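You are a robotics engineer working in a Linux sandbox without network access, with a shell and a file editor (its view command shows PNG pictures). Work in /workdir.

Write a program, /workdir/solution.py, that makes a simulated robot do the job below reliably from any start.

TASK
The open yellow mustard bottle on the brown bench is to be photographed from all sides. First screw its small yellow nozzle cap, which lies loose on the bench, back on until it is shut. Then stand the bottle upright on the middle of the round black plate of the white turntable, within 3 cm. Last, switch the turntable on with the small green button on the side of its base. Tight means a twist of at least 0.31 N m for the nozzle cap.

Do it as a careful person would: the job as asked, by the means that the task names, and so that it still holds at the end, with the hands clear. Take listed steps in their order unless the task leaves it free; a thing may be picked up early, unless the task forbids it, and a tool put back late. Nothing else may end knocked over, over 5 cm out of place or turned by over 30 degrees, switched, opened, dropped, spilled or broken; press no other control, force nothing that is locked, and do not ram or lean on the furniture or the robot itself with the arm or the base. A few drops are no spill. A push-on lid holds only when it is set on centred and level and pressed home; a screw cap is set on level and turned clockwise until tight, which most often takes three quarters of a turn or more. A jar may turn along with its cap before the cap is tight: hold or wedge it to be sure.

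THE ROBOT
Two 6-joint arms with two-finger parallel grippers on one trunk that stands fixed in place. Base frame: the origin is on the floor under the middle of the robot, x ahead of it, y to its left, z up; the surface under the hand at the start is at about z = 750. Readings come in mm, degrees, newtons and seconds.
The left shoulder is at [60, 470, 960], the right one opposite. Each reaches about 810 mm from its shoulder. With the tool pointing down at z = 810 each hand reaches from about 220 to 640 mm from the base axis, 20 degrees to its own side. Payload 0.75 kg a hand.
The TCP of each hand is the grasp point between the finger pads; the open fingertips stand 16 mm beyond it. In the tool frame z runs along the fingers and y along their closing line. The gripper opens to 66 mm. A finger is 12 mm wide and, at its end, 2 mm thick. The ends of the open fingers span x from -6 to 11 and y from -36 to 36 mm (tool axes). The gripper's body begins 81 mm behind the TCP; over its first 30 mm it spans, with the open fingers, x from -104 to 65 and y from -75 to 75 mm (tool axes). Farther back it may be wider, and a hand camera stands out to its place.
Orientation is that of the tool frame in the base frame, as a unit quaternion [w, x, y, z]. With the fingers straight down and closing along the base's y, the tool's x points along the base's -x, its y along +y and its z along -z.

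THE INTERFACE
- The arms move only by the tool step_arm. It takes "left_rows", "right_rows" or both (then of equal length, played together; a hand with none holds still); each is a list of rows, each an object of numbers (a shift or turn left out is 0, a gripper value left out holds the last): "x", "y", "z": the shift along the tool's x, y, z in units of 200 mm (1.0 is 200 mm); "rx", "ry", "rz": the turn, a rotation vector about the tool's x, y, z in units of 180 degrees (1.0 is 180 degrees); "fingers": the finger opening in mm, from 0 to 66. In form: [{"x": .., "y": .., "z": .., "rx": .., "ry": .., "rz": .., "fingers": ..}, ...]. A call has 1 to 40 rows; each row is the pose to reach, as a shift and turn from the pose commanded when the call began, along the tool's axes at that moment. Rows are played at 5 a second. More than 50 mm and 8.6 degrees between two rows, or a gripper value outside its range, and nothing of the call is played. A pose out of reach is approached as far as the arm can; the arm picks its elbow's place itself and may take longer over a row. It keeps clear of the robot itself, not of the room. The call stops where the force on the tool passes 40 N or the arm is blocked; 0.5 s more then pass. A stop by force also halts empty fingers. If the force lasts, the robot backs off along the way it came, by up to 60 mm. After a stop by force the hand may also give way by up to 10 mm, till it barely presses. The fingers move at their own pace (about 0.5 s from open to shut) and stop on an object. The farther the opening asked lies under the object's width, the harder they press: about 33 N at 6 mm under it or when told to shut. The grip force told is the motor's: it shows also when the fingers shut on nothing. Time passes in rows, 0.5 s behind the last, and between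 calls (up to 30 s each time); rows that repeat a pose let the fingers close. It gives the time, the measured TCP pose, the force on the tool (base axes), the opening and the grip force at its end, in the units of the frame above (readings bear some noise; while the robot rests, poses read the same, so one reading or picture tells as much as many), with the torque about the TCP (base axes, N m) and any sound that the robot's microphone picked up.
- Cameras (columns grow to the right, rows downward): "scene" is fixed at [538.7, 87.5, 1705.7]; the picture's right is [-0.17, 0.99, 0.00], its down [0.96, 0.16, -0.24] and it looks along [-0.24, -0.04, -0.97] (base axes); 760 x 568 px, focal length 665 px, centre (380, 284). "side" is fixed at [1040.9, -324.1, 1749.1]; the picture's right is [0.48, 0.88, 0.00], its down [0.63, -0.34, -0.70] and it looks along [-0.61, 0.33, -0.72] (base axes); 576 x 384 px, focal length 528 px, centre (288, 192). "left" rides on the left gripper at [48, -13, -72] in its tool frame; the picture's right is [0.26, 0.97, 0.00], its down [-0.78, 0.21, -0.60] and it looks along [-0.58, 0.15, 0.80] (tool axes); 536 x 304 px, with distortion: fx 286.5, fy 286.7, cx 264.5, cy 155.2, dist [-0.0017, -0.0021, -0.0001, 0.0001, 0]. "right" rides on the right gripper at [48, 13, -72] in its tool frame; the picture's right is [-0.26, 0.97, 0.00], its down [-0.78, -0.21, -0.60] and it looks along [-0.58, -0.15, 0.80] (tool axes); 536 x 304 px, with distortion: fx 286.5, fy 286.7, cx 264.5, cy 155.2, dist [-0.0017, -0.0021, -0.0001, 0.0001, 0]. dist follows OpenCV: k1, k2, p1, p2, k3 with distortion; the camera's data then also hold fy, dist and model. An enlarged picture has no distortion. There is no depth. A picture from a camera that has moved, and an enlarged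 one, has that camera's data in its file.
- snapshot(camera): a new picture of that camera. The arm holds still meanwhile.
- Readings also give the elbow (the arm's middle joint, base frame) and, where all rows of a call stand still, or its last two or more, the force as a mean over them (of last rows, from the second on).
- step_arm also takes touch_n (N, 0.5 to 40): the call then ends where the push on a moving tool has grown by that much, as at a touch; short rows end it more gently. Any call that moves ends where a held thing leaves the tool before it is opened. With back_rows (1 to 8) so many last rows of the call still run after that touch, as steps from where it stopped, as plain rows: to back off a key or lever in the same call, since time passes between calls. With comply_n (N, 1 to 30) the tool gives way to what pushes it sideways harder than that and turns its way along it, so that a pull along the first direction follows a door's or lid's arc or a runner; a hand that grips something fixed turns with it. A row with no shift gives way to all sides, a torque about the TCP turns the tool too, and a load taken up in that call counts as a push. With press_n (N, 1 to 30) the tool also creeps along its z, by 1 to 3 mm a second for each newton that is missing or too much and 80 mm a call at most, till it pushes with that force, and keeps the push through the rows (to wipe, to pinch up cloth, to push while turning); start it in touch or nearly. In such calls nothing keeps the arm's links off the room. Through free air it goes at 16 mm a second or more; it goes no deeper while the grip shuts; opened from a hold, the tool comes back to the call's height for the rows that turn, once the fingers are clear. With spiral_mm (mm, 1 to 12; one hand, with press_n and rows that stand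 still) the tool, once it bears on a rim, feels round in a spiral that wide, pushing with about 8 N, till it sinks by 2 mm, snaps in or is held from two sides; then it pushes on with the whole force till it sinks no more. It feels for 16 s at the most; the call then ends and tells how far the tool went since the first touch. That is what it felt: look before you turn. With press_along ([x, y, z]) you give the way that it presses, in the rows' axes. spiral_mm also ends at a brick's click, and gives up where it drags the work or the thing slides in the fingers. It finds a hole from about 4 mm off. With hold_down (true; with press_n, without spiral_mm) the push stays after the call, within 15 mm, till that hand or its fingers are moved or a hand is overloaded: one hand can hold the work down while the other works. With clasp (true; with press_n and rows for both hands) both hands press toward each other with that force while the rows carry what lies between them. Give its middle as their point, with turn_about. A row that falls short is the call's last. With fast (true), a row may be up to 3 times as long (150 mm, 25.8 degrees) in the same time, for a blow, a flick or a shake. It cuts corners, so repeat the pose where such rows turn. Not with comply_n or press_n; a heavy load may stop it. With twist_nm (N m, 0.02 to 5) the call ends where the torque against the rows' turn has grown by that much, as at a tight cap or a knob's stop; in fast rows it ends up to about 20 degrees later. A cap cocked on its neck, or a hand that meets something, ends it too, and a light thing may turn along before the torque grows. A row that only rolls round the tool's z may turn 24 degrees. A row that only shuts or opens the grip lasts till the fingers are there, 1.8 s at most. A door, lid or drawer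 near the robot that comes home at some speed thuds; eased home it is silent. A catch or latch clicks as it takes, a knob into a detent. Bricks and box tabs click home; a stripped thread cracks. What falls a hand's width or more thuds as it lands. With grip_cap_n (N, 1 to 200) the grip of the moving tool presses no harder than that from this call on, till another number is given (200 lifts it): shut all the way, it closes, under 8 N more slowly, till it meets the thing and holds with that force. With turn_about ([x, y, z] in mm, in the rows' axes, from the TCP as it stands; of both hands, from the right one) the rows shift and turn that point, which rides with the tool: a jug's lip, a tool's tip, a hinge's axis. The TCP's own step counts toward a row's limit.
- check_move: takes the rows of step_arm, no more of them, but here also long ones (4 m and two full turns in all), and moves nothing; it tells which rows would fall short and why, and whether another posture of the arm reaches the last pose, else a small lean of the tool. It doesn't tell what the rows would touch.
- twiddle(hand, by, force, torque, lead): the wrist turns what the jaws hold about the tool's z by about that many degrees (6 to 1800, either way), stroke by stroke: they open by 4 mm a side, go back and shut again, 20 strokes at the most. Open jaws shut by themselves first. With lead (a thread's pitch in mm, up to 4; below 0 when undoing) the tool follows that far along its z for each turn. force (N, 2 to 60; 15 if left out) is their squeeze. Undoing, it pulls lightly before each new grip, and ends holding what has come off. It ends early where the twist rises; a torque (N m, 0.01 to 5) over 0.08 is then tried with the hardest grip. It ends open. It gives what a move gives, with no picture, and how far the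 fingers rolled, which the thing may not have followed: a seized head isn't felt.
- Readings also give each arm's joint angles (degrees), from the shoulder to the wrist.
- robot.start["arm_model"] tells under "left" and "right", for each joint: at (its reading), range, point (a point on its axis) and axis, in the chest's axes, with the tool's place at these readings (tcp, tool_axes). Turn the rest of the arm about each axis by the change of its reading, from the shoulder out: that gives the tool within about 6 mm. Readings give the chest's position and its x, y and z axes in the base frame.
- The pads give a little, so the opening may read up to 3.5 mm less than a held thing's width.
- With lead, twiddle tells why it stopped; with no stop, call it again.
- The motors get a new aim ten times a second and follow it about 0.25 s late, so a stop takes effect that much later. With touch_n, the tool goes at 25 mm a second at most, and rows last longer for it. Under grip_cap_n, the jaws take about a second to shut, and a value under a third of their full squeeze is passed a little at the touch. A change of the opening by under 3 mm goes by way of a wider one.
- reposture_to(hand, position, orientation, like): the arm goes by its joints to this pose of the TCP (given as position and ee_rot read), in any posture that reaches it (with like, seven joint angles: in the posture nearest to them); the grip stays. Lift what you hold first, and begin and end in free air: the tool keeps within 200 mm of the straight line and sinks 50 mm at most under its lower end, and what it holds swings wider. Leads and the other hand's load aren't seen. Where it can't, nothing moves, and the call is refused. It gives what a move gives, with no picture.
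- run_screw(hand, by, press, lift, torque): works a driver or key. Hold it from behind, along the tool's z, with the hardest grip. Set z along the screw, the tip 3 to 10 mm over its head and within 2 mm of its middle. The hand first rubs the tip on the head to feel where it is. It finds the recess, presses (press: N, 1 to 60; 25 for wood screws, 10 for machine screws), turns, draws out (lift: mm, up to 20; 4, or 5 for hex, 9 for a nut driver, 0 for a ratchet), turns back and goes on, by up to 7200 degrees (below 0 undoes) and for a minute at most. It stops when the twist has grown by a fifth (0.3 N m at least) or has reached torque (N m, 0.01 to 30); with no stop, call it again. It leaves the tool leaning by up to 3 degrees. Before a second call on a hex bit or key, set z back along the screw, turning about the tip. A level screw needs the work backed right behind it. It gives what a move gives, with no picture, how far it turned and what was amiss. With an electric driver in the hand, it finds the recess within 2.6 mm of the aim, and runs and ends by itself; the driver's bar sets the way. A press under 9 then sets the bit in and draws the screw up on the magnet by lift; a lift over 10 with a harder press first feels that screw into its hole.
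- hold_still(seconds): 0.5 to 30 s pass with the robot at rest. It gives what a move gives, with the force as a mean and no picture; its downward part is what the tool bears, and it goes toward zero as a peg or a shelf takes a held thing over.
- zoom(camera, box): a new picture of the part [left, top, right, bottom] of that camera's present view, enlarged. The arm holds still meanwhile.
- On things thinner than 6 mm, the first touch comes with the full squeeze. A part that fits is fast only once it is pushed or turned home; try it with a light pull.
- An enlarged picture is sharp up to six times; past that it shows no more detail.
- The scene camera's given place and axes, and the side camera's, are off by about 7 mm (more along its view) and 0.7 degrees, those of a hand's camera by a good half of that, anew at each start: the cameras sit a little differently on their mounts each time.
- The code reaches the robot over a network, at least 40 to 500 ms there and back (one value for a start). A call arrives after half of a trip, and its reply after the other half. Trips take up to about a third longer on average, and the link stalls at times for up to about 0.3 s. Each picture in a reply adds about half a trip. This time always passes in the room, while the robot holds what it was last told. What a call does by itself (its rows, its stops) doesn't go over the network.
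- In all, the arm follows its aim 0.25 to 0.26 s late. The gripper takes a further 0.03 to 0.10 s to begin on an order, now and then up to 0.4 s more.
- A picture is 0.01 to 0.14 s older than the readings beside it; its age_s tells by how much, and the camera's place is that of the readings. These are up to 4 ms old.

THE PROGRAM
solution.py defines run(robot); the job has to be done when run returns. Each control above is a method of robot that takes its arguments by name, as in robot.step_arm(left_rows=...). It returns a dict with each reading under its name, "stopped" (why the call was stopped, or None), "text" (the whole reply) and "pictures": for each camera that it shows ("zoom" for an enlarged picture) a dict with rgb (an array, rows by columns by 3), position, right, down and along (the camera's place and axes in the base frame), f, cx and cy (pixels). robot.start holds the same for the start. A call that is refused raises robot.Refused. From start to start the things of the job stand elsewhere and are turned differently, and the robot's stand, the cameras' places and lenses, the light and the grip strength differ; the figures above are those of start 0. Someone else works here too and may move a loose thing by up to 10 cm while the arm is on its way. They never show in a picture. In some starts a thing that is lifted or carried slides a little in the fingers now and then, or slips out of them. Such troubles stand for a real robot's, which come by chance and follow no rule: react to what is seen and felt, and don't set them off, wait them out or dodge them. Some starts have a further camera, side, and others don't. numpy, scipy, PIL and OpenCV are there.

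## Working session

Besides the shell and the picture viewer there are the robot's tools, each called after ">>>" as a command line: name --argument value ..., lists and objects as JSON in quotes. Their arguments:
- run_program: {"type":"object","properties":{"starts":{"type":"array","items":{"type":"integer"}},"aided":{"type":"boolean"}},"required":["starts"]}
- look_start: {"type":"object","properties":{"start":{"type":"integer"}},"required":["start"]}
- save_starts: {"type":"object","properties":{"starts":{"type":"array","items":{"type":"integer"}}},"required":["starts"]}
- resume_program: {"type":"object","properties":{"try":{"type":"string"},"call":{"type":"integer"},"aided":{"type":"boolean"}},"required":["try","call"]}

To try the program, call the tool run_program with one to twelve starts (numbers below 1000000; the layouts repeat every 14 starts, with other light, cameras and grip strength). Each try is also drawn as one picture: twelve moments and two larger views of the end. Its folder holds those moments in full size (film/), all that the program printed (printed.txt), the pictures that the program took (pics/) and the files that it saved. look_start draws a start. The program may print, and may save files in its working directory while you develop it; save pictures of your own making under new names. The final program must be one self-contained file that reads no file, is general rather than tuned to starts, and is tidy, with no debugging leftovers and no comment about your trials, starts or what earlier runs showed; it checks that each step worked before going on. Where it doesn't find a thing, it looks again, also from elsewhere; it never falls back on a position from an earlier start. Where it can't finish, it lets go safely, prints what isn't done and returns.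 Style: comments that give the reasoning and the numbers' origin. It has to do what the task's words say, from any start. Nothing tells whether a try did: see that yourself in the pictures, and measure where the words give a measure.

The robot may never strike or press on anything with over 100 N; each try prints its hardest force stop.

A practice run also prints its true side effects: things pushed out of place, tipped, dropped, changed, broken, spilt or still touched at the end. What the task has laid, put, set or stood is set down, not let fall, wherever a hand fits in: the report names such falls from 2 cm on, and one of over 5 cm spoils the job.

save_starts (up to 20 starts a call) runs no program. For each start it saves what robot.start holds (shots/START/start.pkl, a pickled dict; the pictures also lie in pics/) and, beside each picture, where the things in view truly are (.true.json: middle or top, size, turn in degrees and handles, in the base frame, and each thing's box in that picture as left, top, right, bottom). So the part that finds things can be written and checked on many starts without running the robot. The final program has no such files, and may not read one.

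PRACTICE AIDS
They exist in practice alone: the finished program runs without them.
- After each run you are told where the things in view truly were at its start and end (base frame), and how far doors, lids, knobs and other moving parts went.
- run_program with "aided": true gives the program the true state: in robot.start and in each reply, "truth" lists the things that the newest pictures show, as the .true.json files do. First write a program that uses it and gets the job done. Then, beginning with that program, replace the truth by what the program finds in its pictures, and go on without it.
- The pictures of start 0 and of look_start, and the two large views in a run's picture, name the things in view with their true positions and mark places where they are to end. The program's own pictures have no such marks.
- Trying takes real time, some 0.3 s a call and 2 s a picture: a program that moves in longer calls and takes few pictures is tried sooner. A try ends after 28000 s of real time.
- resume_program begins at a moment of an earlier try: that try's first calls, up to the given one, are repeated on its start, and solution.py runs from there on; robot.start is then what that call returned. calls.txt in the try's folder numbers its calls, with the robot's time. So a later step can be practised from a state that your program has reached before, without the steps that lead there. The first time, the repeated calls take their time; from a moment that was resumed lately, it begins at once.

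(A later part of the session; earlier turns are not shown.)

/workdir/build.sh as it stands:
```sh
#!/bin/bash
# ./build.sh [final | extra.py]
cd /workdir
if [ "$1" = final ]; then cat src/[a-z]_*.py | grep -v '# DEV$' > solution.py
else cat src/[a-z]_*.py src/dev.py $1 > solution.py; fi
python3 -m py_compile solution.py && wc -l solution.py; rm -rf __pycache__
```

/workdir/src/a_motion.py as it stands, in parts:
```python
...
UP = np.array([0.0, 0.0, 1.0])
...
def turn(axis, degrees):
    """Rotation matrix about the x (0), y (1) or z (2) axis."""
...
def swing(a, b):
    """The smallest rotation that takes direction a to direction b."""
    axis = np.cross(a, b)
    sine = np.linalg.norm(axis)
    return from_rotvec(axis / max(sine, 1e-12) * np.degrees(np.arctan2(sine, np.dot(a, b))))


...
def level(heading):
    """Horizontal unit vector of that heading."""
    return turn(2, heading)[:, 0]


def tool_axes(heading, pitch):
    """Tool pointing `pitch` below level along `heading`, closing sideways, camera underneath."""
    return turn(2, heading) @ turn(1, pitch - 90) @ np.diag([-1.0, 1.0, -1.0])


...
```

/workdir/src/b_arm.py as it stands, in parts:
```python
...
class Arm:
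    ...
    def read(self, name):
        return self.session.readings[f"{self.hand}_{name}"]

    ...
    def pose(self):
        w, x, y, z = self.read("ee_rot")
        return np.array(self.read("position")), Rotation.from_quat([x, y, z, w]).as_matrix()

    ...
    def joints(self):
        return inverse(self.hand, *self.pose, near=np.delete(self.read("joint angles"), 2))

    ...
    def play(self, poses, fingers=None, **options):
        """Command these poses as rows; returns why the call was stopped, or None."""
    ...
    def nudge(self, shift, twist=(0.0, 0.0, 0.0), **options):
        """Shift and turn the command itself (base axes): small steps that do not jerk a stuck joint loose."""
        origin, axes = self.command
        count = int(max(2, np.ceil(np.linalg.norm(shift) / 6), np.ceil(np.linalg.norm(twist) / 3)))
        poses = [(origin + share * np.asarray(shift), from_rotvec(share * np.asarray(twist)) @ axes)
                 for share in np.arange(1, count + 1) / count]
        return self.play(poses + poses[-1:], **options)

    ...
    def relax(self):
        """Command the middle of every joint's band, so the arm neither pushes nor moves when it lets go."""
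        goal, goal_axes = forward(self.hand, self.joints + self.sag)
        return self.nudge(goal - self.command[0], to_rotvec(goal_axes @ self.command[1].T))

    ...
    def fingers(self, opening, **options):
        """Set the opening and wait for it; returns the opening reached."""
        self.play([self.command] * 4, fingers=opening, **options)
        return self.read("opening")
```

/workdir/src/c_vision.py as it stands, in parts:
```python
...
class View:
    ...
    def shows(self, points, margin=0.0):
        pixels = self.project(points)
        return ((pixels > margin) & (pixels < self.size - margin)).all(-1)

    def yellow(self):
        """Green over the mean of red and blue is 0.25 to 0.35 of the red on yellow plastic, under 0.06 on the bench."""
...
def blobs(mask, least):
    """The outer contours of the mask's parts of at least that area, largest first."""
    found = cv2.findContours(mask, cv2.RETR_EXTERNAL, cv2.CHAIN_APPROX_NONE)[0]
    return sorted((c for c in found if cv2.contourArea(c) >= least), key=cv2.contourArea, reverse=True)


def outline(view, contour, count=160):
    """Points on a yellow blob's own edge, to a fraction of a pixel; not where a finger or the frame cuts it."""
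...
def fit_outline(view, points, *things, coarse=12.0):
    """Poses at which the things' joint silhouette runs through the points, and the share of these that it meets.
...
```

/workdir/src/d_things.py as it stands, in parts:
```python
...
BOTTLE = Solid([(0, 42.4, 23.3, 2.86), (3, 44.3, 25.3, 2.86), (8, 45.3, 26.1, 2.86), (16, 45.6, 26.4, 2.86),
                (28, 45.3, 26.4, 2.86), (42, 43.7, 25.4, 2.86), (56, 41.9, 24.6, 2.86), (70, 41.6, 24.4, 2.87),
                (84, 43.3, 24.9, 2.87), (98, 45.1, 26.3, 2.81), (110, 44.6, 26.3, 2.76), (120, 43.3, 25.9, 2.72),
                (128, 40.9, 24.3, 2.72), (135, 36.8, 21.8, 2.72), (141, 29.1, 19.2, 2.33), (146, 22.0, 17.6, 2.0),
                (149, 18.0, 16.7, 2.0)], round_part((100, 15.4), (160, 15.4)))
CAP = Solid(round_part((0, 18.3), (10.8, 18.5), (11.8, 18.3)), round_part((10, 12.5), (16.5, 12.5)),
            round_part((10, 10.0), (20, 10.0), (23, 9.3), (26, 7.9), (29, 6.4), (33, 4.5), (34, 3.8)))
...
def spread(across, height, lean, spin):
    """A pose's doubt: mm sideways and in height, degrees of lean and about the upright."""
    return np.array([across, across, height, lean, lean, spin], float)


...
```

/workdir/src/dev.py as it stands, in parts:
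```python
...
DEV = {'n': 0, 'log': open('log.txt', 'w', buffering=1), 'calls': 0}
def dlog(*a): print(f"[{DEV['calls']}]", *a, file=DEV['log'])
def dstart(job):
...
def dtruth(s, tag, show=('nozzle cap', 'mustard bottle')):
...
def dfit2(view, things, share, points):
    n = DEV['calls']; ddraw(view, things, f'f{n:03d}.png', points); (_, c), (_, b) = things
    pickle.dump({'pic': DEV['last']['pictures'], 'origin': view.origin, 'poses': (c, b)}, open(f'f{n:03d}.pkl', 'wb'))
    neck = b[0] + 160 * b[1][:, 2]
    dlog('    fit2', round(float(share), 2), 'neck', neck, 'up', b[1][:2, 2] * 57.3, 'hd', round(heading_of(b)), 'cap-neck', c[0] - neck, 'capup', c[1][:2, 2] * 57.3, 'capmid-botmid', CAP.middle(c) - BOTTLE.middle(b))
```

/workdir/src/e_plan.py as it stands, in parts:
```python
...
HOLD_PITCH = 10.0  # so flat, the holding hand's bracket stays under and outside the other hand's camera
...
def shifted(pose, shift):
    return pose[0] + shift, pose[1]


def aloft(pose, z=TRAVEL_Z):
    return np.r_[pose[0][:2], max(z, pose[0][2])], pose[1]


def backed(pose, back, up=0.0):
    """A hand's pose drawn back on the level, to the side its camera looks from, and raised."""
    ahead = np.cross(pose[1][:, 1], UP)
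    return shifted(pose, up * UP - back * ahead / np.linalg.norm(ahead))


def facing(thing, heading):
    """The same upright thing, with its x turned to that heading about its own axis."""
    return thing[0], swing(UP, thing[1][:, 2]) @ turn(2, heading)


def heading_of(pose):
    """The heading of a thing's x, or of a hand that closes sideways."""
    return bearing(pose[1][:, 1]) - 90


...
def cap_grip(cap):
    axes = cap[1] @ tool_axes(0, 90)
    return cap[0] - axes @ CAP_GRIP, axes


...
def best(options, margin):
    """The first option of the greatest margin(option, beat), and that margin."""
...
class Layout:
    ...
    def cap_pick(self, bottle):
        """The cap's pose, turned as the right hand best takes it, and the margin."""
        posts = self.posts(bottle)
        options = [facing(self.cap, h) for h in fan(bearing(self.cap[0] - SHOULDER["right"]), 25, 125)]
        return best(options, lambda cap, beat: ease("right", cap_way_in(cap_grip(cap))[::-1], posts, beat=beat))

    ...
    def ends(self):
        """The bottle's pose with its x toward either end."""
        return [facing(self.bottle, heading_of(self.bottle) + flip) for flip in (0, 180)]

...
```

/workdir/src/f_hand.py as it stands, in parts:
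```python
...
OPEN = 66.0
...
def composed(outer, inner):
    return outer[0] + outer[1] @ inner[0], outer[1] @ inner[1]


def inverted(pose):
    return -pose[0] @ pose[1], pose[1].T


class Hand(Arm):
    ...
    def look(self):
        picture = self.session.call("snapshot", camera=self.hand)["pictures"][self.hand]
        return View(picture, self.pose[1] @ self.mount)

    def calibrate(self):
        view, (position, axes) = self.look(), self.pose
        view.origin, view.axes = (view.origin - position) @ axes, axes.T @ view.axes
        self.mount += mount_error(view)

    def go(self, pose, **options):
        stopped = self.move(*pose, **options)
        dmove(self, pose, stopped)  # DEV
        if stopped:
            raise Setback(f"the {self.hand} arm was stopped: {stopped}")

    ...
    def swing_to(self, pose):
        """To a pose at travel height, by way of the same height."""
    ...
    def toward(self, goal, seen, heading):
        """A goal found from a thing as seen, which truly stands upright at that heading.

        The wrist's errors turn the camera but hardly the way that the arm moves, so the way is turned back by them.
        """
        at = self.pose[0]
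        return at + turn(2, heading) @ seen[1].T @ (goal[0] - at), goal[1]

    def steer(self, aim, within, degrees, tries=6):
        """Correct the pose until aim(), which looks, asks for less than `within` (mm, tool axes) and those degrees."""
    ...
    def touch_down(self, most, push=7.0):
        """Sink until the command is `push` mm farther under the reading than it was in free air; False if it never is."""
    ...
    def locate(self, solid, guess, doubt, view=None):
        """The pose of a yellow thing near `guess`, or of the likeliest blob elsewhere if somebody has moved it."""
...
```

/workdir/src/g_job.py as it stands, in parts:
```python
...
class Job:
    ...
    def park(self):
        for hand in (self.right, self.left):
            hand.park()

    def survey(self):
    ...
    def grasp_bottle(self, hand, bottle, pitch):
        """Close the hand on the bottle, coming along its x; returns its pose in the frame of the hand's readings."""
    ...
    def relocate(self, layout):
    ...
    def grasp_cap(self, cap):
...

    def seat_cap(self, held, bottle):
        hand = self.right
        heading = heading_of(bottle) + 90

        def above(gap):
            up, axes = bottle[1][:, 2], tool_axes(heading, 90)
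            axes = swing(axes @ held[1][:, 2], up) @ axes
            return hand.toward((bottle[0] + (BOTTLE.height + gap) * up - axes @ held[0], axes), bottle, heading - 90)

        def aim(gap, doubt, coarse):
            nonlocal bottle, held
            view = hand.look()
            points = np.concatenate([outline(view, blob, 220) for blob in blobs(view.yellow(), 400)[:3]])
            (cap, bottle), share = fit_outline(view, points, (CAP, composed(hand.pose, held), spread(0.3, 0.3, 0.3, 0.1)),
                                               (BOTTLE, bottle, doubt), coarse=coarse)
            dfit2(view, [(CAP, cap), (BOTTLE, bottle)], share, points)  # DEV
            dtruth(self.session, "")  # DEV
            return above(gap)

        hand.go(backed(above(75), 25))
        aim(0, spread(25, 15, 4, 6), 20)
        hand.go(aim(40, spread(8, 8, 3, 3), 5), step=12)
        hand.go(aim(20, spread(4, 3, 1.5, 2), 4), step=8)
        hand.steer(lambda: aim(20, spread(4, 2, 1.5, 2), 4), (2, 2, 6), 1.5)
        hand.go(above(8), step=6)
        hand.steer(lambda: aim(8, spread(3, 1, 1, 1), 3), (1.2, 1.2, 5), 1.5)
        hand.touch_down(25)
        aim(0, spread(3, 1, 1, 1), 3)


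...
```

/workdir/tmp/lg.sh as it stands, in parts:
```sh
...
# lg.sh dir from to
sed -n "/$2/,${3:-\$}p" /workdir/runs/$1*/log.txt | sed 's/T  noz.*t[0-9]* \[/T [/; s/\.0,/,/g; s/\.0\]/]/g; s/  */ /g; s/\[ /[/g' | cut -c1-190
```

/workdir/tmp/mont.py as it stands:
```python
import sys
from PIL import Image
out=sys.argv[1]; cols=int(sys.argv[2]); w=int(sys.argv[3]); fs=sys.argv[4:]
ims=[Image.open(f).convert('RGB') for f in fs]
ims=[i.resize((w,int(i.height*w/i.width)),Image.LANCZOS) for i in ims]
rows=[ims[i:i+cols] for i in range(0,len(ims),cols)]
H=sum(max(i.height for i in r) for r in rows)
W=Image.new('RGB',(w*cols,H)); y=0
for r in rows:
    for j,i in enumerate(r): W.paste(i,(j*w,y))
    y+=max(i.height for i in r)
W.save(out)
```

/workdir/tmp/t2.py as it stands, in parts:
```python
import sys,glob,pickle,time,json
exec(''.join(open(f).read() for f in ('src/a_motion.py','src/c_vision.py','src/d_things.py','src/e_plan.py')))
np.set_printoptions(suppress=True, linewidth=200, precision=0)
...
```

View /workdir/runs/020_start7/film.png

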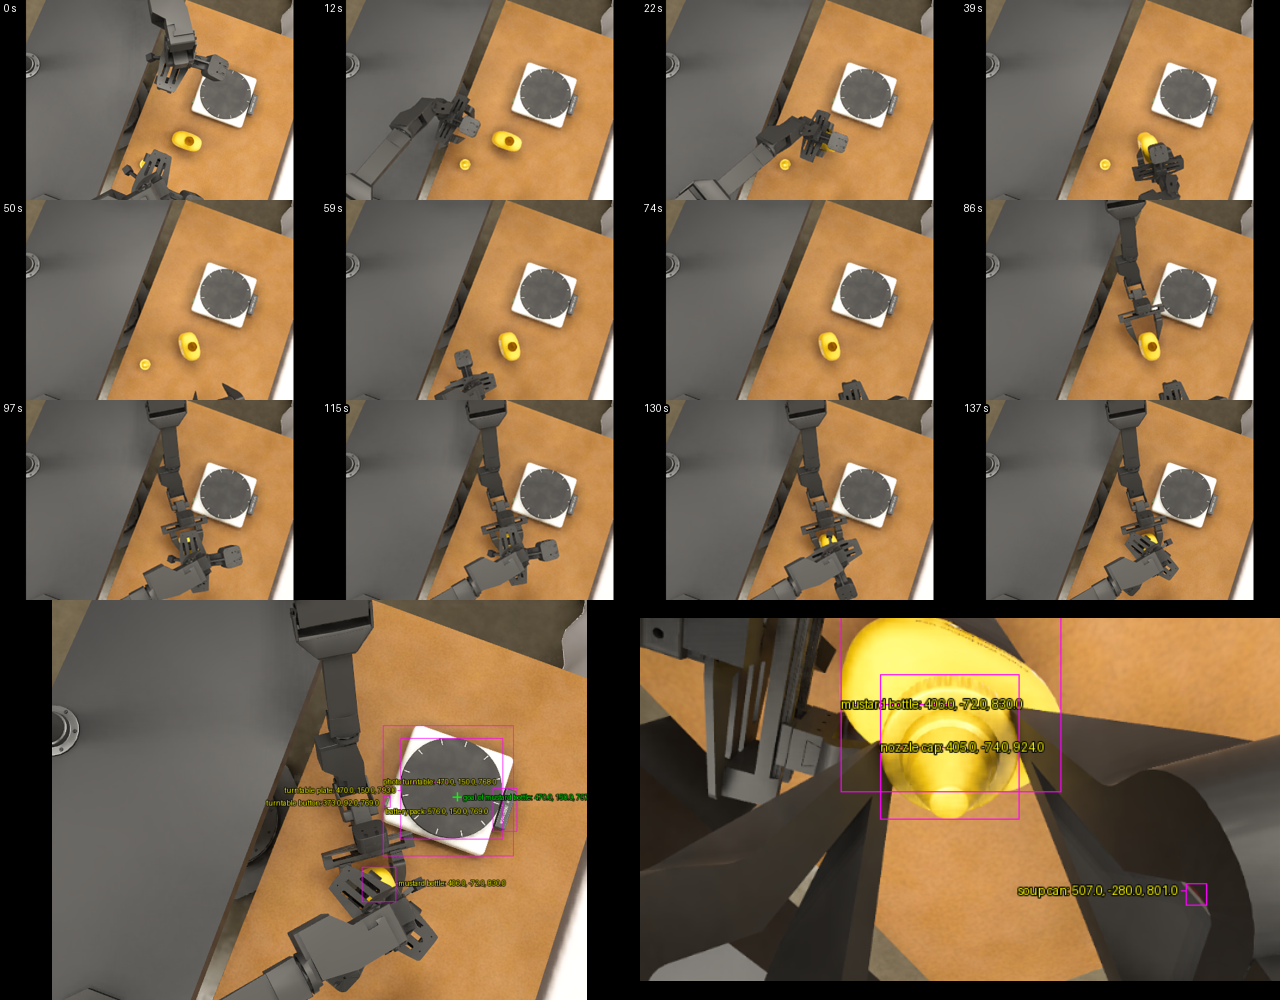

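```bash
cd /workdir && python3 tmp/mont.py tmp/m0.png 2 760 runs/020_start7/f077.png runs/020_start7/f079.png runs/020_start7/f082.png runs/020_start7/f091.png runs/020_start7/f109.png runs/020_start7/f114.png
```

```text
(no output)
```

View /workdir/tmp/m0.png

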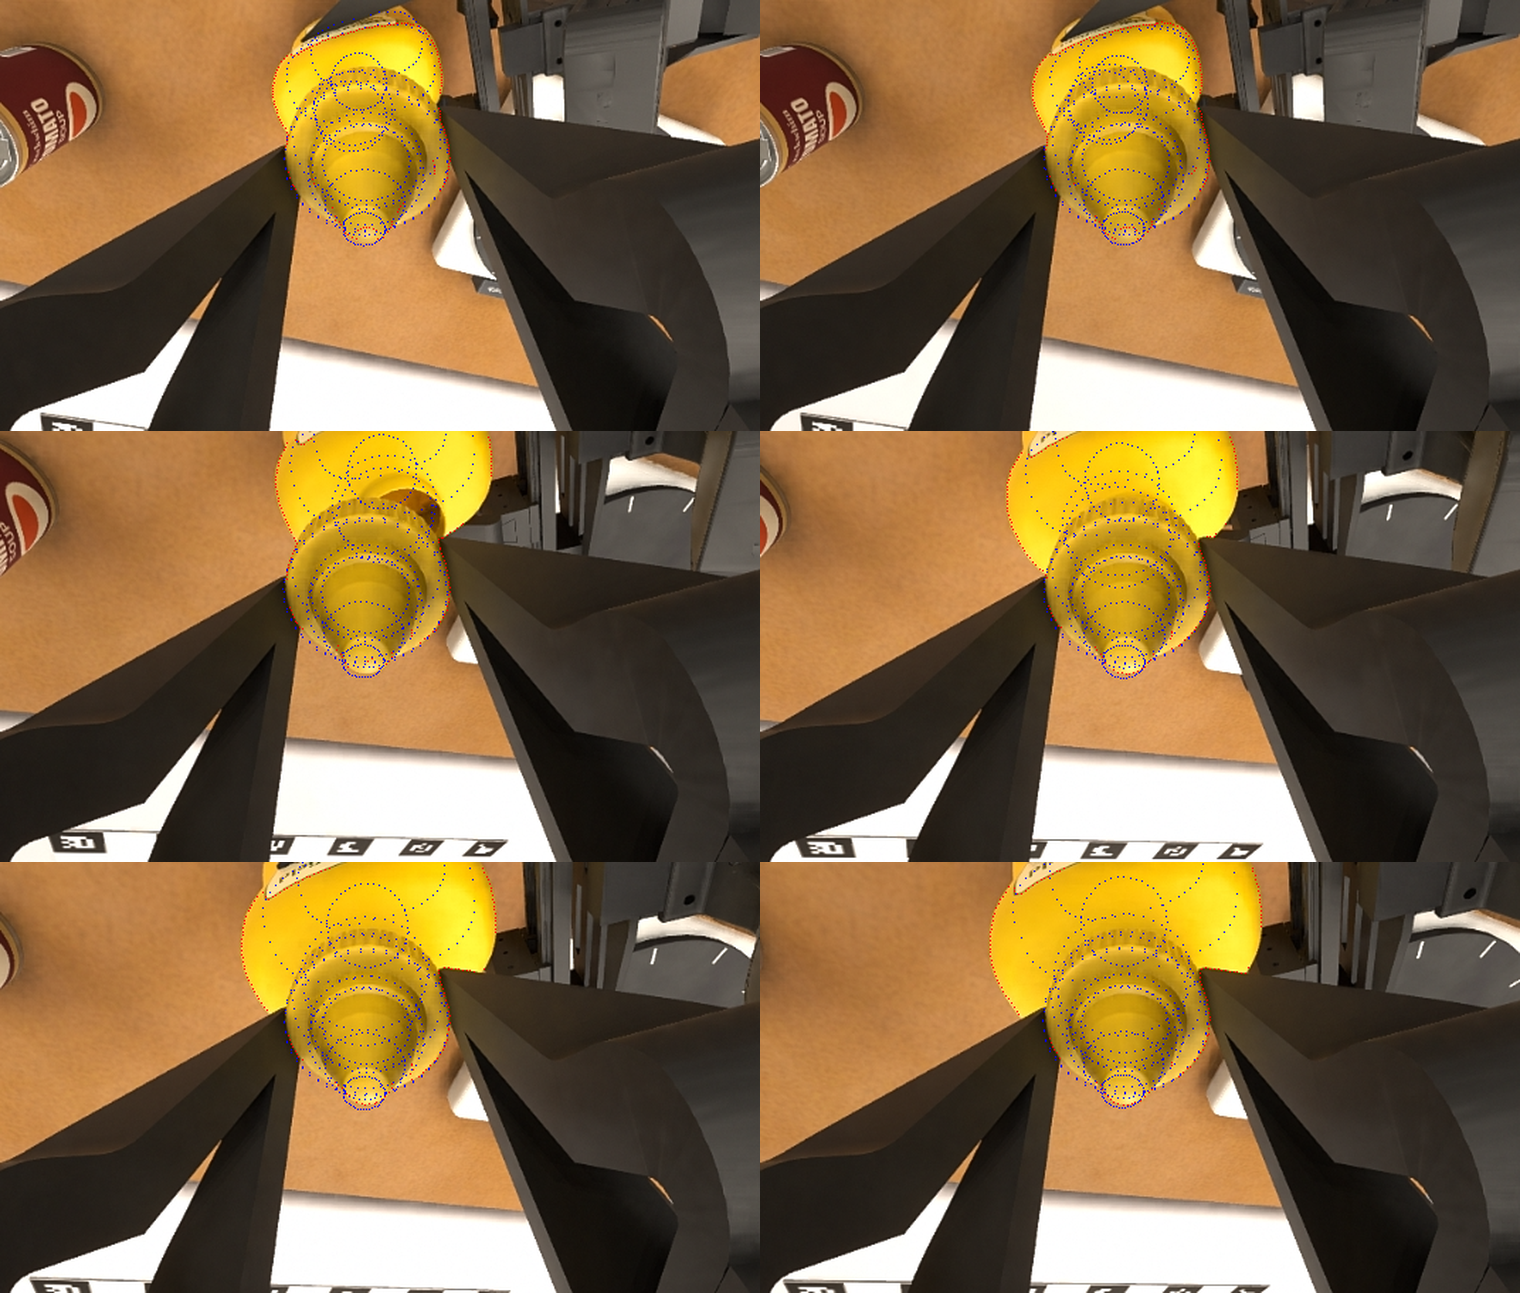

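```bash
cd /workdir && cat > tmp/e9.py <<'E'
def roll(R, deg, per=4.0, **k):
    o, a = R.command
    n = int(np.ceil(abs(deg) / per))
    return R.play([(o, a @ turn(2, deg * (i + 1) / n)) for i in range(n)], **k)
def st(R, tag, s=None):
    dlog(tag, R.pose[0], 'q5', R.joints[5].round(1), 'lag', np.round(R.lag, 2).tolist(), 'Tz', round(float(np.dot(R.read('wrist_torque'), R.pose[1][:, 2])), 2), R.read('opening'), R.read('contact_force'), s or '')
def run(robot):
    job = Job(robot); dstart(job); DEV['aided'] = True
    R = job.right
    st(R, 'start')
    for k in range(3):
        R.nudge(5 * UP); st(R, 'pull')
    dtruth(job.session, 'pulled')
    R.relax(); st(R, 'relaxed')
    R.fingers(OPEN); st(R, 'open')
    dtruth(job.session, 'open')
    roll(R, -280, 8); st(R, 'back')
    R.fingers(0); st(R, 'closed')
    dtruth(job.session, 'closed')
    for k in range(14):
        s = roll(R, 20); st(R, 'turn', s)
        if k % 3 == 2: dtruth(job.session, '')
        if abs(np.dot(R.read('wrist_torque'), R.pose[1][:, 2])) > 0.9: break
    dtruth(job.session, 'turned')
E
./build.sh tmp/e9.py; tail -3 runs/020_start7/calls.txt
```

```text
1124 solution.py
121 134.2 s step_arm
122 136.4 s step_arm
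123 136.5 s snapshot
```

>>> resume_program --try "020_start7" --call 122 --aided true

```text
start 7: the program ran to its end; ended at 178 s after 30 calls; force stops 0; side effects: mustard bottle is still touched; mustard bottle/cap is still touched; picture: runs/021_start7/film.png
truly, at the start (base frame, mm): mustard bottle middle [391.0, -55.0, 830.0], turned 180.0 degrees; photo turntable top [470.0, 150.0, 797.0], turned 0.0 degrees; turntable button middle [373.0, 92.0, 769.0], slid to -0.0 (shut 0.0, open 2.0); nozzle cap middle [287.0, -180.0, 767.0], turned 180.0 degrees; turntable plate middle [470.0, 150.0, 793.0], turned to -0.0 degrees (shut 0.0, open 90.0); soup can middle [507.0, -280.0, 801.0], turned 180.0 degrees; photo turntable middle [470.0, 150.0, 768.0], turned -90.0 degrees; battery pack middle [576.0, 150.0, 769.0], turned -90.0 degrees
truly, at the end (base frame, mm): mustard bottle middle [406.0, -72.0, 830.0], turned -57.0 degrees; photo turntable top [470.0, 150.0, 797.0], turned 0.0 degrees; turntable button middle [373.0, 92.0, 769.0], slid to -0.0 (shut 0.0, open 2.0); nozzle cap middle [404.0, -79.0, 927.0], turned 25.0 degrees; soup can middle [507.0, -280.0, 801.0], turned 180.0 degrees; turntable plate middle [470.0, 150.0, 793.0], turned to -0.0 degrees (shut 0.0, open 90.0); photo turntable middle [470.0, 150.0, 768.0], turned -90.0 degrees; battery pack middle [576.0, 150.0, 769.0], turned -90.0 degrees
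truly, parts that move: turntable button slides from 0 (shut) to 2 (open) mm: -0 at the start, -0 to -0 on the way, -0 at the end; turntable plate turns from 0 (shut) to 90 (open) degrees: -0 at the start, -0 to -0 on the way, -0 at the end
```

```bash
cd /workdir && cat runs/021*/log.txt
```

```text
[0] start [402.7 -70.6 927.5] q5 155.5 lag [0.0, 0.0, 0.0, 0.0, 0.0, 0.0] Tz -0.05 35.9 [-2.3, -2.6, 8.6] 
[1] pull [402.3 -71.  927.6] q5 155.5 lag [-0.02, -0.36, -0.32, 0.05, 0.31, -0.05] Tz -0.01 35.9 [-10.2, -10.8, 0.6] 
[2] pull [400.9 -72.5 928.6] q5 155.5 lag [-0.01, -0.66, -0.49, -0.01, -0.02, -0.09] Tz -0.02 35.9 [-10.2, -13.1, -3.0] 
[3] pull [401.2 -73.3 930.1] q5 155.5 lag [0.05, -0.89, -0.77, 0.04, 0.24, -0.05] Tz 0.01 35.9 [-9.9, -11.2, -3.5] 
[4]    T pulled noz [403.0, -77.0, 927.0] y-53.0 t6 | mus [406.0, -72.0, 831.0] y-57.0 t2 [-3. -5. 96.]
[5] relaxed [401.6 -73.6 929.9] q5 155.6 lag [0.05, -1.02, -0.31, 0.0, 0.02, -0.11] Tz 0.03 35.9 [4.8, 7.7, 4.6] 
[6] open [402.  -74.3 929.8] q5 155.6 lag [0.15, -1.04, -0.28, -0.03, -0.09, -0.09] Tz 0.04 65.6 [2.0, 2.7, 1.4] 
[7]    T open noz [404.0, -79.0, 925.0] y-52.0 t14 | mus [406.0, -72.0, 831.0] y-57.0 t1 [-2. -7. 94.]
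[9] back [402.  -74.9 929.3] q5 -124.0 lag [0.07, -1.1, -0.27, 0.3, -0.23, -0.52] Tz -0.03 65.6 [1.4, 0.9, 2.2] 
[10] closed [401.6 -74.  929.5] q5 -124.5 lag [0.05, -1.16, -0.12, 0.09, -0.3, -0.01] Tz 0.02 35.9 [-0.5, 0.2, 0.5] 
[11]    T closed noz [402.0, -80.0, 925.0] y-55.0 t13 | mus [406.0, -72.0, 831.0] y-57.0 t1 [-4. -8. 94.]
[12] turn [401.5 -73.9 929.5] q5 -105.2 lag [0.08, -1.12, -0.19, -0.03, -0.2, 0.67] Tz -0.05 35.9 [-0.1, 1.1, 0.8] 
[13] turn [401.1 -73.5 929.7] q5 -84.9 lag [0.05, -1.01, -0.35, -0.14, 0.01, 0.4] Tz -0.01 35.9 [5.7, 7.5, 7.8] 
[14] turn [400.7 -73.1 929.7] q5 -65.0 lag [0.01, -1.01, -0.35, -0.17, 0.02, 0.48] Tz -0.05 35.9 [-7.3, -7.1, -0.3] 
[15]    T  noz [401.0, -78.0, 926.0] y-115.0 t12 | mus [407.0, -72.0, 830.0] y-57.0 t1 [-6. -6. 96.]
[16] turn [399.8 -72.7 929.9] q5 -44.7 lag [-0.12, -1.06, -0.21, -0.1, -0.25, 0.2] Tz 0.03 35.9 [1.6, 3.5, 5.3] 
[17] turn [399.3 -72.4 930. ] q5 -25.0 lag [-0.15, -1.02, -0.25, -0.2, -0.22, 0.48] Tz -0.08 35.9 [-1.4, -0.1, 0.7] 
[18] turn [399.3 -71.6 930.3] q5 -4.9 lag [-0.21, -0.99, -0.27, -0.2, -0.02, 0.34] Tz 0.01 35.9 [0.5, 1.9, 2.4] 
[19]    T  noz [400.0, -76.0, 926.0] y-176.0 t9 | mus [407.0, -71.0, 830.0] y-57.0 t1 [-7. -5. 96.]
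[20] turn [399.3 -71.7 930.7] q5 15.2 lag [-0.19, -1.11, 0.02, -0.25, -0.41, 0.3] Tz 0.03 35.9 [-4.4, -3.3, 0.7] 
[21] turn [399.  -71.1 930.6] q5 35.0 lag [-0.24, -1.11, -0.0, -0.28, -0.3, 0.43] Tz -0.08 35.9 [-4.1, -1.7, 1.0] 
[22] turn [399.7 -71.6 931. ] q5 55.0 lag [-0.13, -1.01, -0.11, -0.33, -0.16, 0.51] Tz -0.02 35.9 [-4.6, -2.7, 1.6] 
[23]    T  noz [402.0, -76.0, 927.0] y125.0 t4 | mus [407.0, -72.0, 830.0] y-57.0 t1 [-5. -4. 97.]
[24] turn [400.7 -71.2 931.2] q5 74.8 lag [-0.2, -1.08, 0.02, 0.04, -0.05, 0.7] Tz -0.07 35.9 [4.5, 9.3, 5.1] 
[25] turn [400.6 -71.6 931.6] q5 94.9 lag [-0.14, -0.98, -0.06, -0.09, -0.06, 0.56] Tz -0.06 35.9 [0.2, 2.9, 3.8] 
[26] turn [401.2 -72.3 931.9] q5 115.1 lag [-0.04, -0.94, -0.07, -0.08, -0.1, 0.4] Tz -0.07 35.9 [-10.3, -10.5, -1.2] 
[27]    T  noz [403.0, -78.0, 928.0] y65.0 t5 | mus [406.0, -72.0, 830.0] y-57.0 t1 [-3. -6. 98.]
[28] turn [402.3 -73.3 931. ] q5 135.1 lag [0.09, -1.02, -0.1, -0.0, -0.05, 0.39] Tz -0.0 35.9 [-8.7, -10.2, -1.7] 
[29] turn [402.7 -73.2 930.7] q5 155.2 lag [0.11, -1.03, -0.15, 0.02, 0.12, 0.27] Tz -0.02 35.9 [0.8, 1.2, 2.6] 
[30]    T turned noz [404.0, -79.0, 927.0] y25.0 t9 | mus [406.0, -72.0, 830.0] y-57.0 t1 [-2. -7. 97.]
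```

```bash
cd /workdir && python3 - <<'E'
s=open('src/g_job.py').read()
i=s.index("    def seat_cap(")
s=s[:i]+'''    def sight(self, bottle):
        """The bottle as the empty right hand sees it from its working posture, where the whole outline shows."""
        hand, heading = self.right, heading_of(bottle)

        def post(gap):
            return backed(cap_grip(facing(neck(bottle, gap), heading + 90)), 55)

        hand.swing_to(aloft(post(100)))
        for gap, doubt in ((100, spread(30, 15, 4, 5)), (60, spread(6, 6, 3, 3)), (35, spread(4, 4, 2, 2))):
            hand.go(post(gap))
            bottle = hand.locate(BOTTLE, bottle, doubt)
        return bottle

    def seat_cap(self, held, bottle):
        hand = self.right
        heading = heading_of(bottle) + 90

        def above(gap):
            up, axes = bottle[1][:, 2], tool_axes(heading, 90)
            axes = swing(axes @ held[1][:, 2], up) @ axes
            return hand.toward((neck(bottle, gap)[0] - axes @ held[0], axes), bottle, heading - 90)

        def aim(gap, doubt, coarse):
            nonlocal bottle, held
            view = hand.look()
            points = np.concatenate([outline(view, blob, 220) for blob in blobs(view.yellow(), 400)[:3]])
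            (cap, bottle), share = fit_outline(view, points, (CAP, composed(hand.pose, held), spread(0.3, 0.3, 0.3, 0.1)),
                                               (BOTTLE, bottle, doubt), coarse=coarse)
            dfit2(view, [(CAP, cap), (BOTTLE, bottle)], share, points)  # DEV
            dtruth(self.session, "")  # DEV
            return above(gap)

        hand.go(above(70))
        hand.go(aim(40, spread(10, 3, 0.02, 3), 10), step=12)
        hand.go(aim(20, spread(4, 2, 0.02, 2), 4), step=8)
        hand.steer(lambda: aim(20, spread(4, 1, 0.02, 2), 4), (2, 2, 6), 1.5)
        hand.go(above(8), step=6)
        hand.steer(lambda: aim(8, spread(3, 1, 0.02, 1), 3), (1.2, 1.2, 5), 1.5)
        hand.touch_down(25)
        aim(0, spread(3, 1, 0.02, 1), 3)


def run(robot):
    job = Job(robot)
    dstart(job)  # DEV
    job.park()
    for hand in job.hands.values():
        hand.calibrate()
        dlog("mount", hand.mount)  # DEV
    job.relocate(job.survey())
    layout = job.survey()
    cap, margin = layout.cap_pick(layout.bottle)
    bottle, margin2 = best(layout.ends(), layout.workplace)
    dlog("margins", round(margin), round(margin2), round(heading_of(cap)))  # DEV
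    seen = job.sight(bottle)
    held = job.grasp_cap(cap)
    R = job.right
    R.go(aloft(R.pose, 1000))
    R.go((bottle[0] + 250 * UP + 160 * level(heading_of(bottle)), tool_axes(heading_of(bottle) + 90, 90)))
    job.grasp_bottle(job.left, bottle, HOLD_PITCH)
    job.left.touch_down(10)
    dtruth(job.session, 'pressed')
    held = composed(inverted(R.pose), R.locate(CAP, composed(R.pose, held), spread(3, 3, 3, 0.1)))
    dlog("in hand", held[0], held[1][:, 2] * 57)  # DEV
    job.seat_cap(held, seen)
    dlog('STATE', repr((held, seen, R.command, R.sag)))
    for k in range(7):
        R.nudge(np.zeros(3), 20 * R.command[1][:, 2])
        dlog('turn', R.pose[0], R.joints[5].round(), R.lag, R.read('wrist_torque'), R.read('opening'))
    dtruth(job.session, 'turned')
'''
open('src/g_job.py','w').write(s)
s=open('src/e_plan.py').read()
s=s.replace('''def heading_of(pose):''','''def neck(bottle, gap=0.0):
    """The bottle's pose, moved up its axis to that gap over its mouth."""
    return shifted(bottle, (BOTTLE.height + gap) * bottle[1][:, 2])


def heading_of(pose):''')
open('src/e_plan.py','w').write(s)
E
./build.sh
```

```text
1120 solution.py
```

>>> run_program --starts '[7,0,2,4]' --aided true

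```text
start 7: the program crashed; ended at 58 s after 49 calls; force stops 0; side effects: none; picture: runs/022_start7/film.png
truly, at the start (base frame, mm): mustard bottle middle [391.0, -55.0, 830.0], turned 180.0 degrees; photo turntable top [470.0, 150.0, 797.0], turned 0.0 degrees; turntable button middle [373.0, 92.0, 769.0], slid to -0.0 (shut 0.0, open 2.0); nozzle cap middle [287.0, -180.0, 767.0], turned 180.0 degrees; turntable plate middle [470.0, 150.0, 793.0], turned to -0.0 degrees (shut 0.0, open 90.0); soup can middle [507.0, -280.0, 801.0], turned 180.0 degrees; photo turntable middle [470.0, 150.0, 768.0], turned -90.0 degrees; battery pack middle [576.0, 150.0, 769.0], turned -90.0 degrees
truly, at the end (base frame, mm): mustard bottle middle [403.0, -65.0, 830.0], turned -61.0 degrees; photo turntable top [470.0, 150.0, 797.0], turned 0.0 degrees; turntable button middle [373.0, 92.0, 769.0], slid to -0.0 (shut 0.0, open 2.0); nozzle cap middle [287.0, -180.0, 767.0], turned 180.0 degrees; soup can middle [507.0, -280.0, 801.0], turned 180.0 degrees; turntable plate middle [470.0, 150.0, 793.0], turned to -0.0 degrees (shut 0.0, open 90.0); photo turntable middle [470.0, 150.0, 768.0], turned -90.0 degrees; battery pack middle [576.0, 150.0, 769.0], turned -90.0 degrees
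truly, parts that move: turntable button slides from 0 (shut) to 2 (open) mm: -0 at the start, -0 to -0 on the way, -0 at the end; turntable plate turns from 0 (shut) to 90 (open) degrees: -0 at the start, -0 to -0 on the way, -0 at the end
Traceback (most recent call last):
  File "solution.py", line 1057, in run
    seen = job.sight(bottle)
  File "solution.py", line 1013, in sight
    bottle = hand.locate(BOTTLE, bottle, doubt)
  File "solution.py", line 895, in locate
    raise Setback(f"the {self.hand} camera does not find the {'cap' if solid is CAP else 'bottle'}")
<run_path>.Setback: the right camera does not find the bottle

start 0: the program crashed; ended at 26 s after 20 calls; force stops 1, the hardest at 40 N; side effects: mustard bottle is still touched; picture: runs/022_start0/film.png
truly, at the start (base frame, mm): mustard bottle middle [573.0, 27.0, 830.0], turned 180.0 degrees; photo turntable top [470.0, 200.0, 797.0], turned 0.0 degrees; turntable button middle [373.0, 142.0, 769.0], slid to -0.0 (shut 0.0, open 2.0); nozzle cap middle [400.0, -98.0, 767.0], turned 180.0 degrees; turntable plate middle [470.0, 200.0, 793.0], turned to -0.0 degrees (shut 0.0, open 90.0); photo turntable middle [470.0, 200.0, 768.0], turned -90.0 degrees; battery pack middle [576.0, 200.0, 769.0], turned -90.0 degrees; soup can middle [620.0, -198.0, 801.0], turned 180.0 degrees
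truly, at the end (base frame, mm): mustard bottle middle [569.0, 30.0, 831.0], turned 180.0 degrees; photo turntable top [470.0, 200.0, 797.0], turned 0.0 degrees; turntable button middle [373.0, 142.0, 769.0], slid to -0.0 (shut 0.0, open 2.0); battery pack middle [576.0, 200.0, 769.0], turned -90.0 degrees; turntable plate middle [470.0, 200.0, 793.0], turned to -0.0 degrees (shut 0.0, open 90.0); photo turntable middle [470.0, 200.0, 768.0], turned -90.0 degrees; nozzle cap middle [400.0, -98.0, 767.0], turned 180.0 degrees; soup can middle [620.0, -198.0, 801.0], turned 180.0 degrees
truly, parts that move: turntable button slides from 0 (shut) to 2 (open) mm: -0 at the start, -0 to -0 on the way, -0 at the end; turntable plate turns from 0 (shut) to 90 (open) degrees: -0 at the start, -0 to -0 on the way, -0 at the end
Traceback (most recent call last):
  File "solution.py", line 1052, in run
    job.relocate(job.survey())
    ~~~~~~~~~~~~^^^^^^^^^^^^^^
  File "solution.py", line 966, in relocate
    hand.carry(shifted(grip, lift * UP))
    ~~~~~~~~~~^^^^^^^^^^^^^^^^^^^^^^^^^^
  File "solution.py", line 815, in carry
    self.go((start + share * (pose[0] - start), from_rotvec(share * twist) @ start_axes), step=12)
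    ~~~~~~~^^^^^^^^^^^^^^^^^^^^^^^^^^^^^^^^^^^^^^^^^^^^^^^^^^^^^^^^^^^^^^^^^^^^^^^^^^^^^^^^^^^^^^^
  File "solution.py", line 807, in go
    raise Setback(f"the {self.hand} arm was stopped: {stopped}")
<run_path>.Setback: the left arm was stopped: stopped in row 4 (left hand): the force on the tool passed its limit at 40 N (the readings are from after the stop); the commanded pose is now the measured one

start 2: the program crashed; ended at 52 s after 44 calls; force stops 0; side effects: none; picture: runs/022_start2/film.png
truly, at the start (base frame, mm): mustard bottle middle [510.0, -114.0, 830.0], turned 180.0 degrees; photo turntable top [470.0, 150.0, 797.0], turned 0.0 degrees; turntable button middle [373.0, 92.0, 769.0], slid to -0.0 (shut 0.0, open 2.0); nozzle cap middle [400.0, -100.0, 767.0], turned 180.0 degrees; turntable plate middle [470.0, 150.0, 793.0], turned to -0.0 degrees (shut 0.0, open 90.0); photo turntable middle [470.0, 150.0, 768.0], turned -90.0 degrees; soup can middle [620.0, -200.0, 801.0], turned 180.0 degrees; battery pack middle [576.0, 150.0, 769.0], turned -90.0 degrees
truly, at the end (base frame, mm): mustard bottle middle [287.0, -9.0, 830.0], turned -95.0 degrees; photo turntable top [470.0, 150.0, 797.0], turned 0.0 degrees; turntable button middle [373.0, 92.0, 769.0], slid to -0.0 (shut 0.0, open 2.0); nozzle cap middle [400.0, -100.0, 767.0], turned 180.0 degrees; turntable plate middle [470.0, 150.0, 793.0], turned to -0.0 degrees (shut 0.0, open 90.0); photo turntable middle [470.0, 150.0, 768.0], turned -90.0 degrees
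truly, parts that move: turntable button slides from 0 (shut) to 2 (open) mm: -0 at the start, -0 to -0 on the way, -0 at the end; turntable plate turns from 0 (shut) to 90 (open) degrees: -0 at the start, -0 to -0 on the way, -0 at the end
Traceback (most recent call last):
  File "solution.py", line 1057, in run
    seen = job.sight(bottle)
  File "solution.py", line 1013, in sight
    bottle = hand.locate(BOTTLE, bottle, doubt)
  File "solution.py", line 895, in locate
    raise Setback(f"the {self.hand} camera does not find the {'cap' if solid is CAP else 'bottle'}")
<run_path>.Setback: the right camera does not find the bottle

start 4: the program crashed; ended at 26 s after 22 calls; force stops 1, the hardest at 40 N; side effects: mustard bottle is still touched; picture: runs/022_start4/film.png
truly, at the start (base frame, mm): mustard bottle middle [563.0, -51.0, 830.0], turned 180.0 degrees; photo turntable top [470.0, 200.0, 797.0], turned 0.0 degrees; turntable plate middle [470.0, 200.0, 793.0], turned to -0.0 degrees (shut 0.0, open 90.0); photo turntable middle [470.0, 200.0, 768.0], turned -90.0 degrees; battery pack middle [576.0, 200.0, 769.0], turned -90.0 degrees; nozzle cap middle [400.0, -99.0, 767.0], turned 180.0 degrees
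truly, at the end (base frame, mm): mustard bottle middle [558.0, -60.0, 834.0], turned 179.0 degrees; photo turntable top [470.0, 200.0, 797.0], turned 0.0 degrees; soup can middle [620.0, -199.0, 801.0], turned 180.0 degrees; nozzle cap middle [400.0, -99.0, 767.0], turned 180.0 degrees; battery pack middle [576.0, 200.0, 769.0], turned -90.0 degrees; turntable plate middle [470.0, 200.0, 793.0], turned to -0.0 degrees (shut 0.0, open 90.0); photo turntable middle [470.0, 200.0, 768.0], turned -90.0 degrees
truly, parts that move: turntable plate turns from 0 (shut) to 90 (open) degrees: -0 at the start, -0 to -0 on the way, -0 at the end
Traceback (most recent call last):
  File "solution.py", line 1052, in run
    job.relocate(job.survey())
    ~~~~~~~~~~~~^^^^^^^^^^^^^^
  File "solution.py", line 966, in relocate
    hand.carry(shifted(grip, lift * UP))
    ~~~~~~~~~~^^^^^^^^^^^^^^^^^^^^^^^^^^
  File "solution.py", line 815, in carry
    self.go((start + share * (pose[0] - start), from_rotvec(share * twist) @ start_axes), step=12)
    ~~~~~~~^^^^^^^^^^^^^^^^^^^^^^^^^^^^^^^^^^^^^^^^^^^^^^^^^^^^^^^^^^^^^^^^^^^^^^^^^^^^^^^^^^^^^^^
  File "solution.py", line 807, in go
    raise Setback(f"the {self.hand} arm was stopped: {stopped}")
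<run_path>.Setback: the right arm was stopped: stopped in row 4 (right hand): the force on the tool passed its limit at 40 N (the readings are from after the stop); the commanded pose is now the measured one
```

```bash
cd /workdir; for d in runs/022*; do echo == $d; cat $d/printed.txt | tail -3; sed -n '/margins/,$p' $d/log.txt | grep -v ' mv \|^ \|^,' | sed 's/T  noz \[[^]]*\] y[-0-9.]* /T /; s/\.0,/,/g; s/\.0\]/]/g; s/  */ /g; s/\[ /[/g; s/mus \[[^]]*\] y[-0-9.]* //' | grep -v 'fit cap\|steer\|STATE' | cut -c1-150; done
```

```text
== runs/022_start0
  File "solution.py", line 807, in go
    raise Setback(f"the {self.hand} arm was stopped: {stopped}")
<run_path>.Setback: the left arm was stopped: stopped in row 4 (left hand): the force on the tool passed its limit at 40 N (the readings are from after the stop); the commanded pose is now the measured one
== runs/022_start2
  File "solution.py", line 895, in locate
    raise Setback(f"the {self.hand} camera does not find the {'cap' if solid is CAP else 'bottle'}")
<run_path>.Setback: the right camera does not find the bottle
[41] margins 45 36 -263
[44] fit bottle []
== runs/022_start4
  File "solution.py", line 807, in go
    raise Setback(f"the {self.hand} arm was stopped: {stopped}")
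<run_path>.Setback: the right arm was stopped: stopped in row 4 (right hand): the force on the tool passed its limit at 40 N (the readings are from after the stop); the commanded pose is now the measured one
== runs/022_start7
  File "solution.py", line 895, in locate
    raise Setback(f"the {self.hand} camera does not find the {'cap' if solid is CAP else 'bottle'}")
<run_path>.Setback: the right camera does not find the bottle
[42] margins 32 22 -230
[45] fit bottle [0.71, 0.71] [420.2 -62.2 755.3] up [-3.9 1.2] hd -60
[47] fit bottle [0.68, 0.68] [419.3 -61.6 755.4] up [-4.4 1.2] hd -59
[49] fit bottle []
```

```bash
cd /workdir && for s in 0 4; do echo == $s; cat runs/022_start$s/log.txt | sed 's/\.0,/,/g; s/\.0\]/]/g; s/  */ /g; s/\[ /[/g' | cut -c1-220; done; python3 tmp/mont.py tmp/m0.png 2 640 runs/022_start7/f045.png runs/022_start7/f047.png runs/022_start7/f049.png runs/022_start2/f044.png
```

```text
== 0
[1] mv r [344.1 -81.5 1068.6] err [-0.8 -0.8 8.6] [0.9 -0.7 0.1] q [54 27 51 0 102 54] 65.9 
[2] mv r [262.4 -519.4 1076.6] err [2.4 0.6 -3.4] [0.1 1. -0.1] q [-14 -28 113 0 95 1] 65.9 
[3] mv l [263.7 520.8 1076.4] err [3.7 0.8 -3.6] [-0.2 0.9 -0.3] q [-14 -28 113 0 95 1] 65.8 
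[4] mount [0. 0.4 7.5]
[5] mount [-6.4 3. 6.8]
[6] survey [571. 27.4 750. ] -182 [401. -94.4 750. ] [471.4 198.1 797. ] 40
[6] relocate left 25 [290. -20. 750.] -95 30 22
[7] mv l [444.1 35.9 1049.8] err [-0.5 3.4 -10.2] [0.9 1.1 0.4] q [65 26 77 -67 60 90] 65.8 
[8] mv l [444.3 31.7 866.9] err [-0.3 -0.8 -0.4] [0.2 -0. -0.3] q [65 42 88 -86 54 122] 65.8 
[9] fit bottle [0.88, 0.88] [570.9 19.8 748.3] up [-0.2 0.2] hd -2
[10] mv l [474. 25.3 840.2] err [-0.2 1.5 -0.3] [0. -0. -0.1] q [62 48 81 -88 52 122] 65.8 
[11] fit bottle [0.73, 0.75] [568.6 20.9 747.4] up [-0.2 -0.1] hd -3
[12] mv l [502.4 23.2 829.5] err [0.5 -0.6 -0.1] [-0.2 -0. 0.3] q [59 52 75 -88 50 119] 65.8 
[13] fit bottle [0.76, 0.75] [567.9 21.2 746.7] up [-0.4 -0.2] hd -3
[13] steer [1. 1.1 -1. ] [0.6 -0.1 0.7]
[14] mv l [536.5 23.1 828. ] err [0.5 0. -0.8] [-0. -0.1 0.1] q [56 55 69 -87 47 115] 65.8 
[15] fit bottle [0.94, 0.65] [568.5 20.9 746.3] up [-0.5 0.2] hd -3
[16] mv l [571.3 20.9 828.3] err [-0.2 -0.6 -0.1] [0.1 0.2 -0.4] q [53 59 61 -84 44 108] 65.8 
[17] T before closing noz [400, -98, 767] y180.0 t0 | mus [573, 27, 830] y180.0 t0 [-173. -125. -63.]
[19] T closed 49.8 noz [400, -98, 767] y180.0 t0 | mus [573, 25, 830] y179.0 t0 [-173. -123. -63.]
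[20] TEXT step_arm stops so far: 1, the hardest at 40 N | stopped in row 4 (left hand): the force on the tool passed its limit at 40 N (the readings are from after the stop); the commanded pose is now the measured one
[20] mv l [567.9 25.6 829.7] err [-3.9 4.5 -28.8] [1.3 1.7 0.4] q [53 58 62 -82 44 106] 49.8 stopped in row 4 (left hand): the force on the tool passed its limit at 40 N (the readings are from after the stop); the comman
== 4
[1] mv r [419.7 -765.1 1067.6] err [-0.4 0.8 7.6] [-0.6 -0.8 0.1] q [-39 23 57 0 100 -39] 66.2 
[2] mv r [261.8 -521.3 1076.8] err [1.8 -1.3 -3.2] [0.2 1. 0.1] q [-14 -28 113 0 95 1] 66.2 
[3] mv l [387.9 244.1 1058.5] err [-0.1 -1.2 -1.5] [-0.1 0.1 0. ] q [35 8 80 0 92 34] 66.0 
[4] mv l [263.8 519.3 1076.6] err [3.8 -0.7 -3.4] [-0.1 0.9 -0.3] q [-14 -28 113 0 95 1] 66.0 
[5] mount [0. 2.2 -1.1]
[6] mount [8.6 4.9 -5.6]
[7] survey [561.6 -45.9 750. ] 0 [398.7 -92.7 750. ] [469.7 206.6 797. ] 33
[7] relocate right 40 [290. -20. 750.] 85 140 31
[8] mv r [434. -48. 1050.4] err [-0.5 -3.2 -9.6] [-1.2 0.9 -0.5] q [62 26 69 -48 68 75] 66.2 
[9] mv r [433. -44.7 876.1] err [-1.5 0.1 -0.3] [0. 0.2 0.1] q [63 37 86 -62 50 102] 66.2 
[10] fit bottle [0.74, 0.74] [567.9 -45.2 758.8] up [0.2 -0.8] hd -1
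[11] mv r [469.9 -44.4 860.1] err [-1.5 -0. -0.3] [0.2 -0. 0.2] q [59 41 81 -62 47 100] 66.2 
[12] fit bottle [0.78, 0.78] [569.8 -46.4 757.8] up [-0.2 -0.6] hd -1
[13] mv r [505. -46.7 849.3] err [2.5 -0.8 0.1] [-0.1 0.1 0. ] q [56 46 75 -62 46 97] 66.2 
[14] fit bottle [0.94, 0.66] [568.1 -46.1 755.8] up [0.3 -0.4] hd -1
[14] steer [3.8 1.3 -1.2] [0.2 0.5 0.1]
[15] mv r [536.7 -44.7 846.5] err [0. 0.9 -0.8] [0. 0.1 0.1] q [53 50 66 -58 46 90] 66.2 
[16] fit bottle []
[17] mv r [570.3 -46.2 845.9] err [-1.4 0. -1.5] [-0.2 0.1 -0.3] q [50 54 57 -54 47 83] 66.2 
[18] T before closing noz [400, -99, 767] y180.0 t0 | mus [563, -51, 830] y180.0 t0 [-163. -48. -63.]
[20] T closed 51.0 noz [400, -99, 767] y180.0 t0 | mus [563, -52, 830] y180.0 t0 [-163. -47. -63.]
[21] mv r [567.9 -52.6 848.6] err [-2.8 -6.3 -32.4] [-2.4 2.4 -0.4] q [50 54 55 -50 51 78] 51.0 
[22] TEXT step_arm stops so far: 1, the hardest at 40 N | stopped in row 4 (right hand): the force on the tool passed its limit at 40 N (the readings are from after the stop); the commanded pose is now the measured one
[22] mv r [566.7 -54.4 849.6] err [-4. -8.1 -66.4] [-3. 2.8 -0.8] q [50 54 55 -50 52 77] 51.0 stopped in row 4 (right hand): the force on the tool passed its limit at 40 N (the readings are from after the stop); the comm
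```

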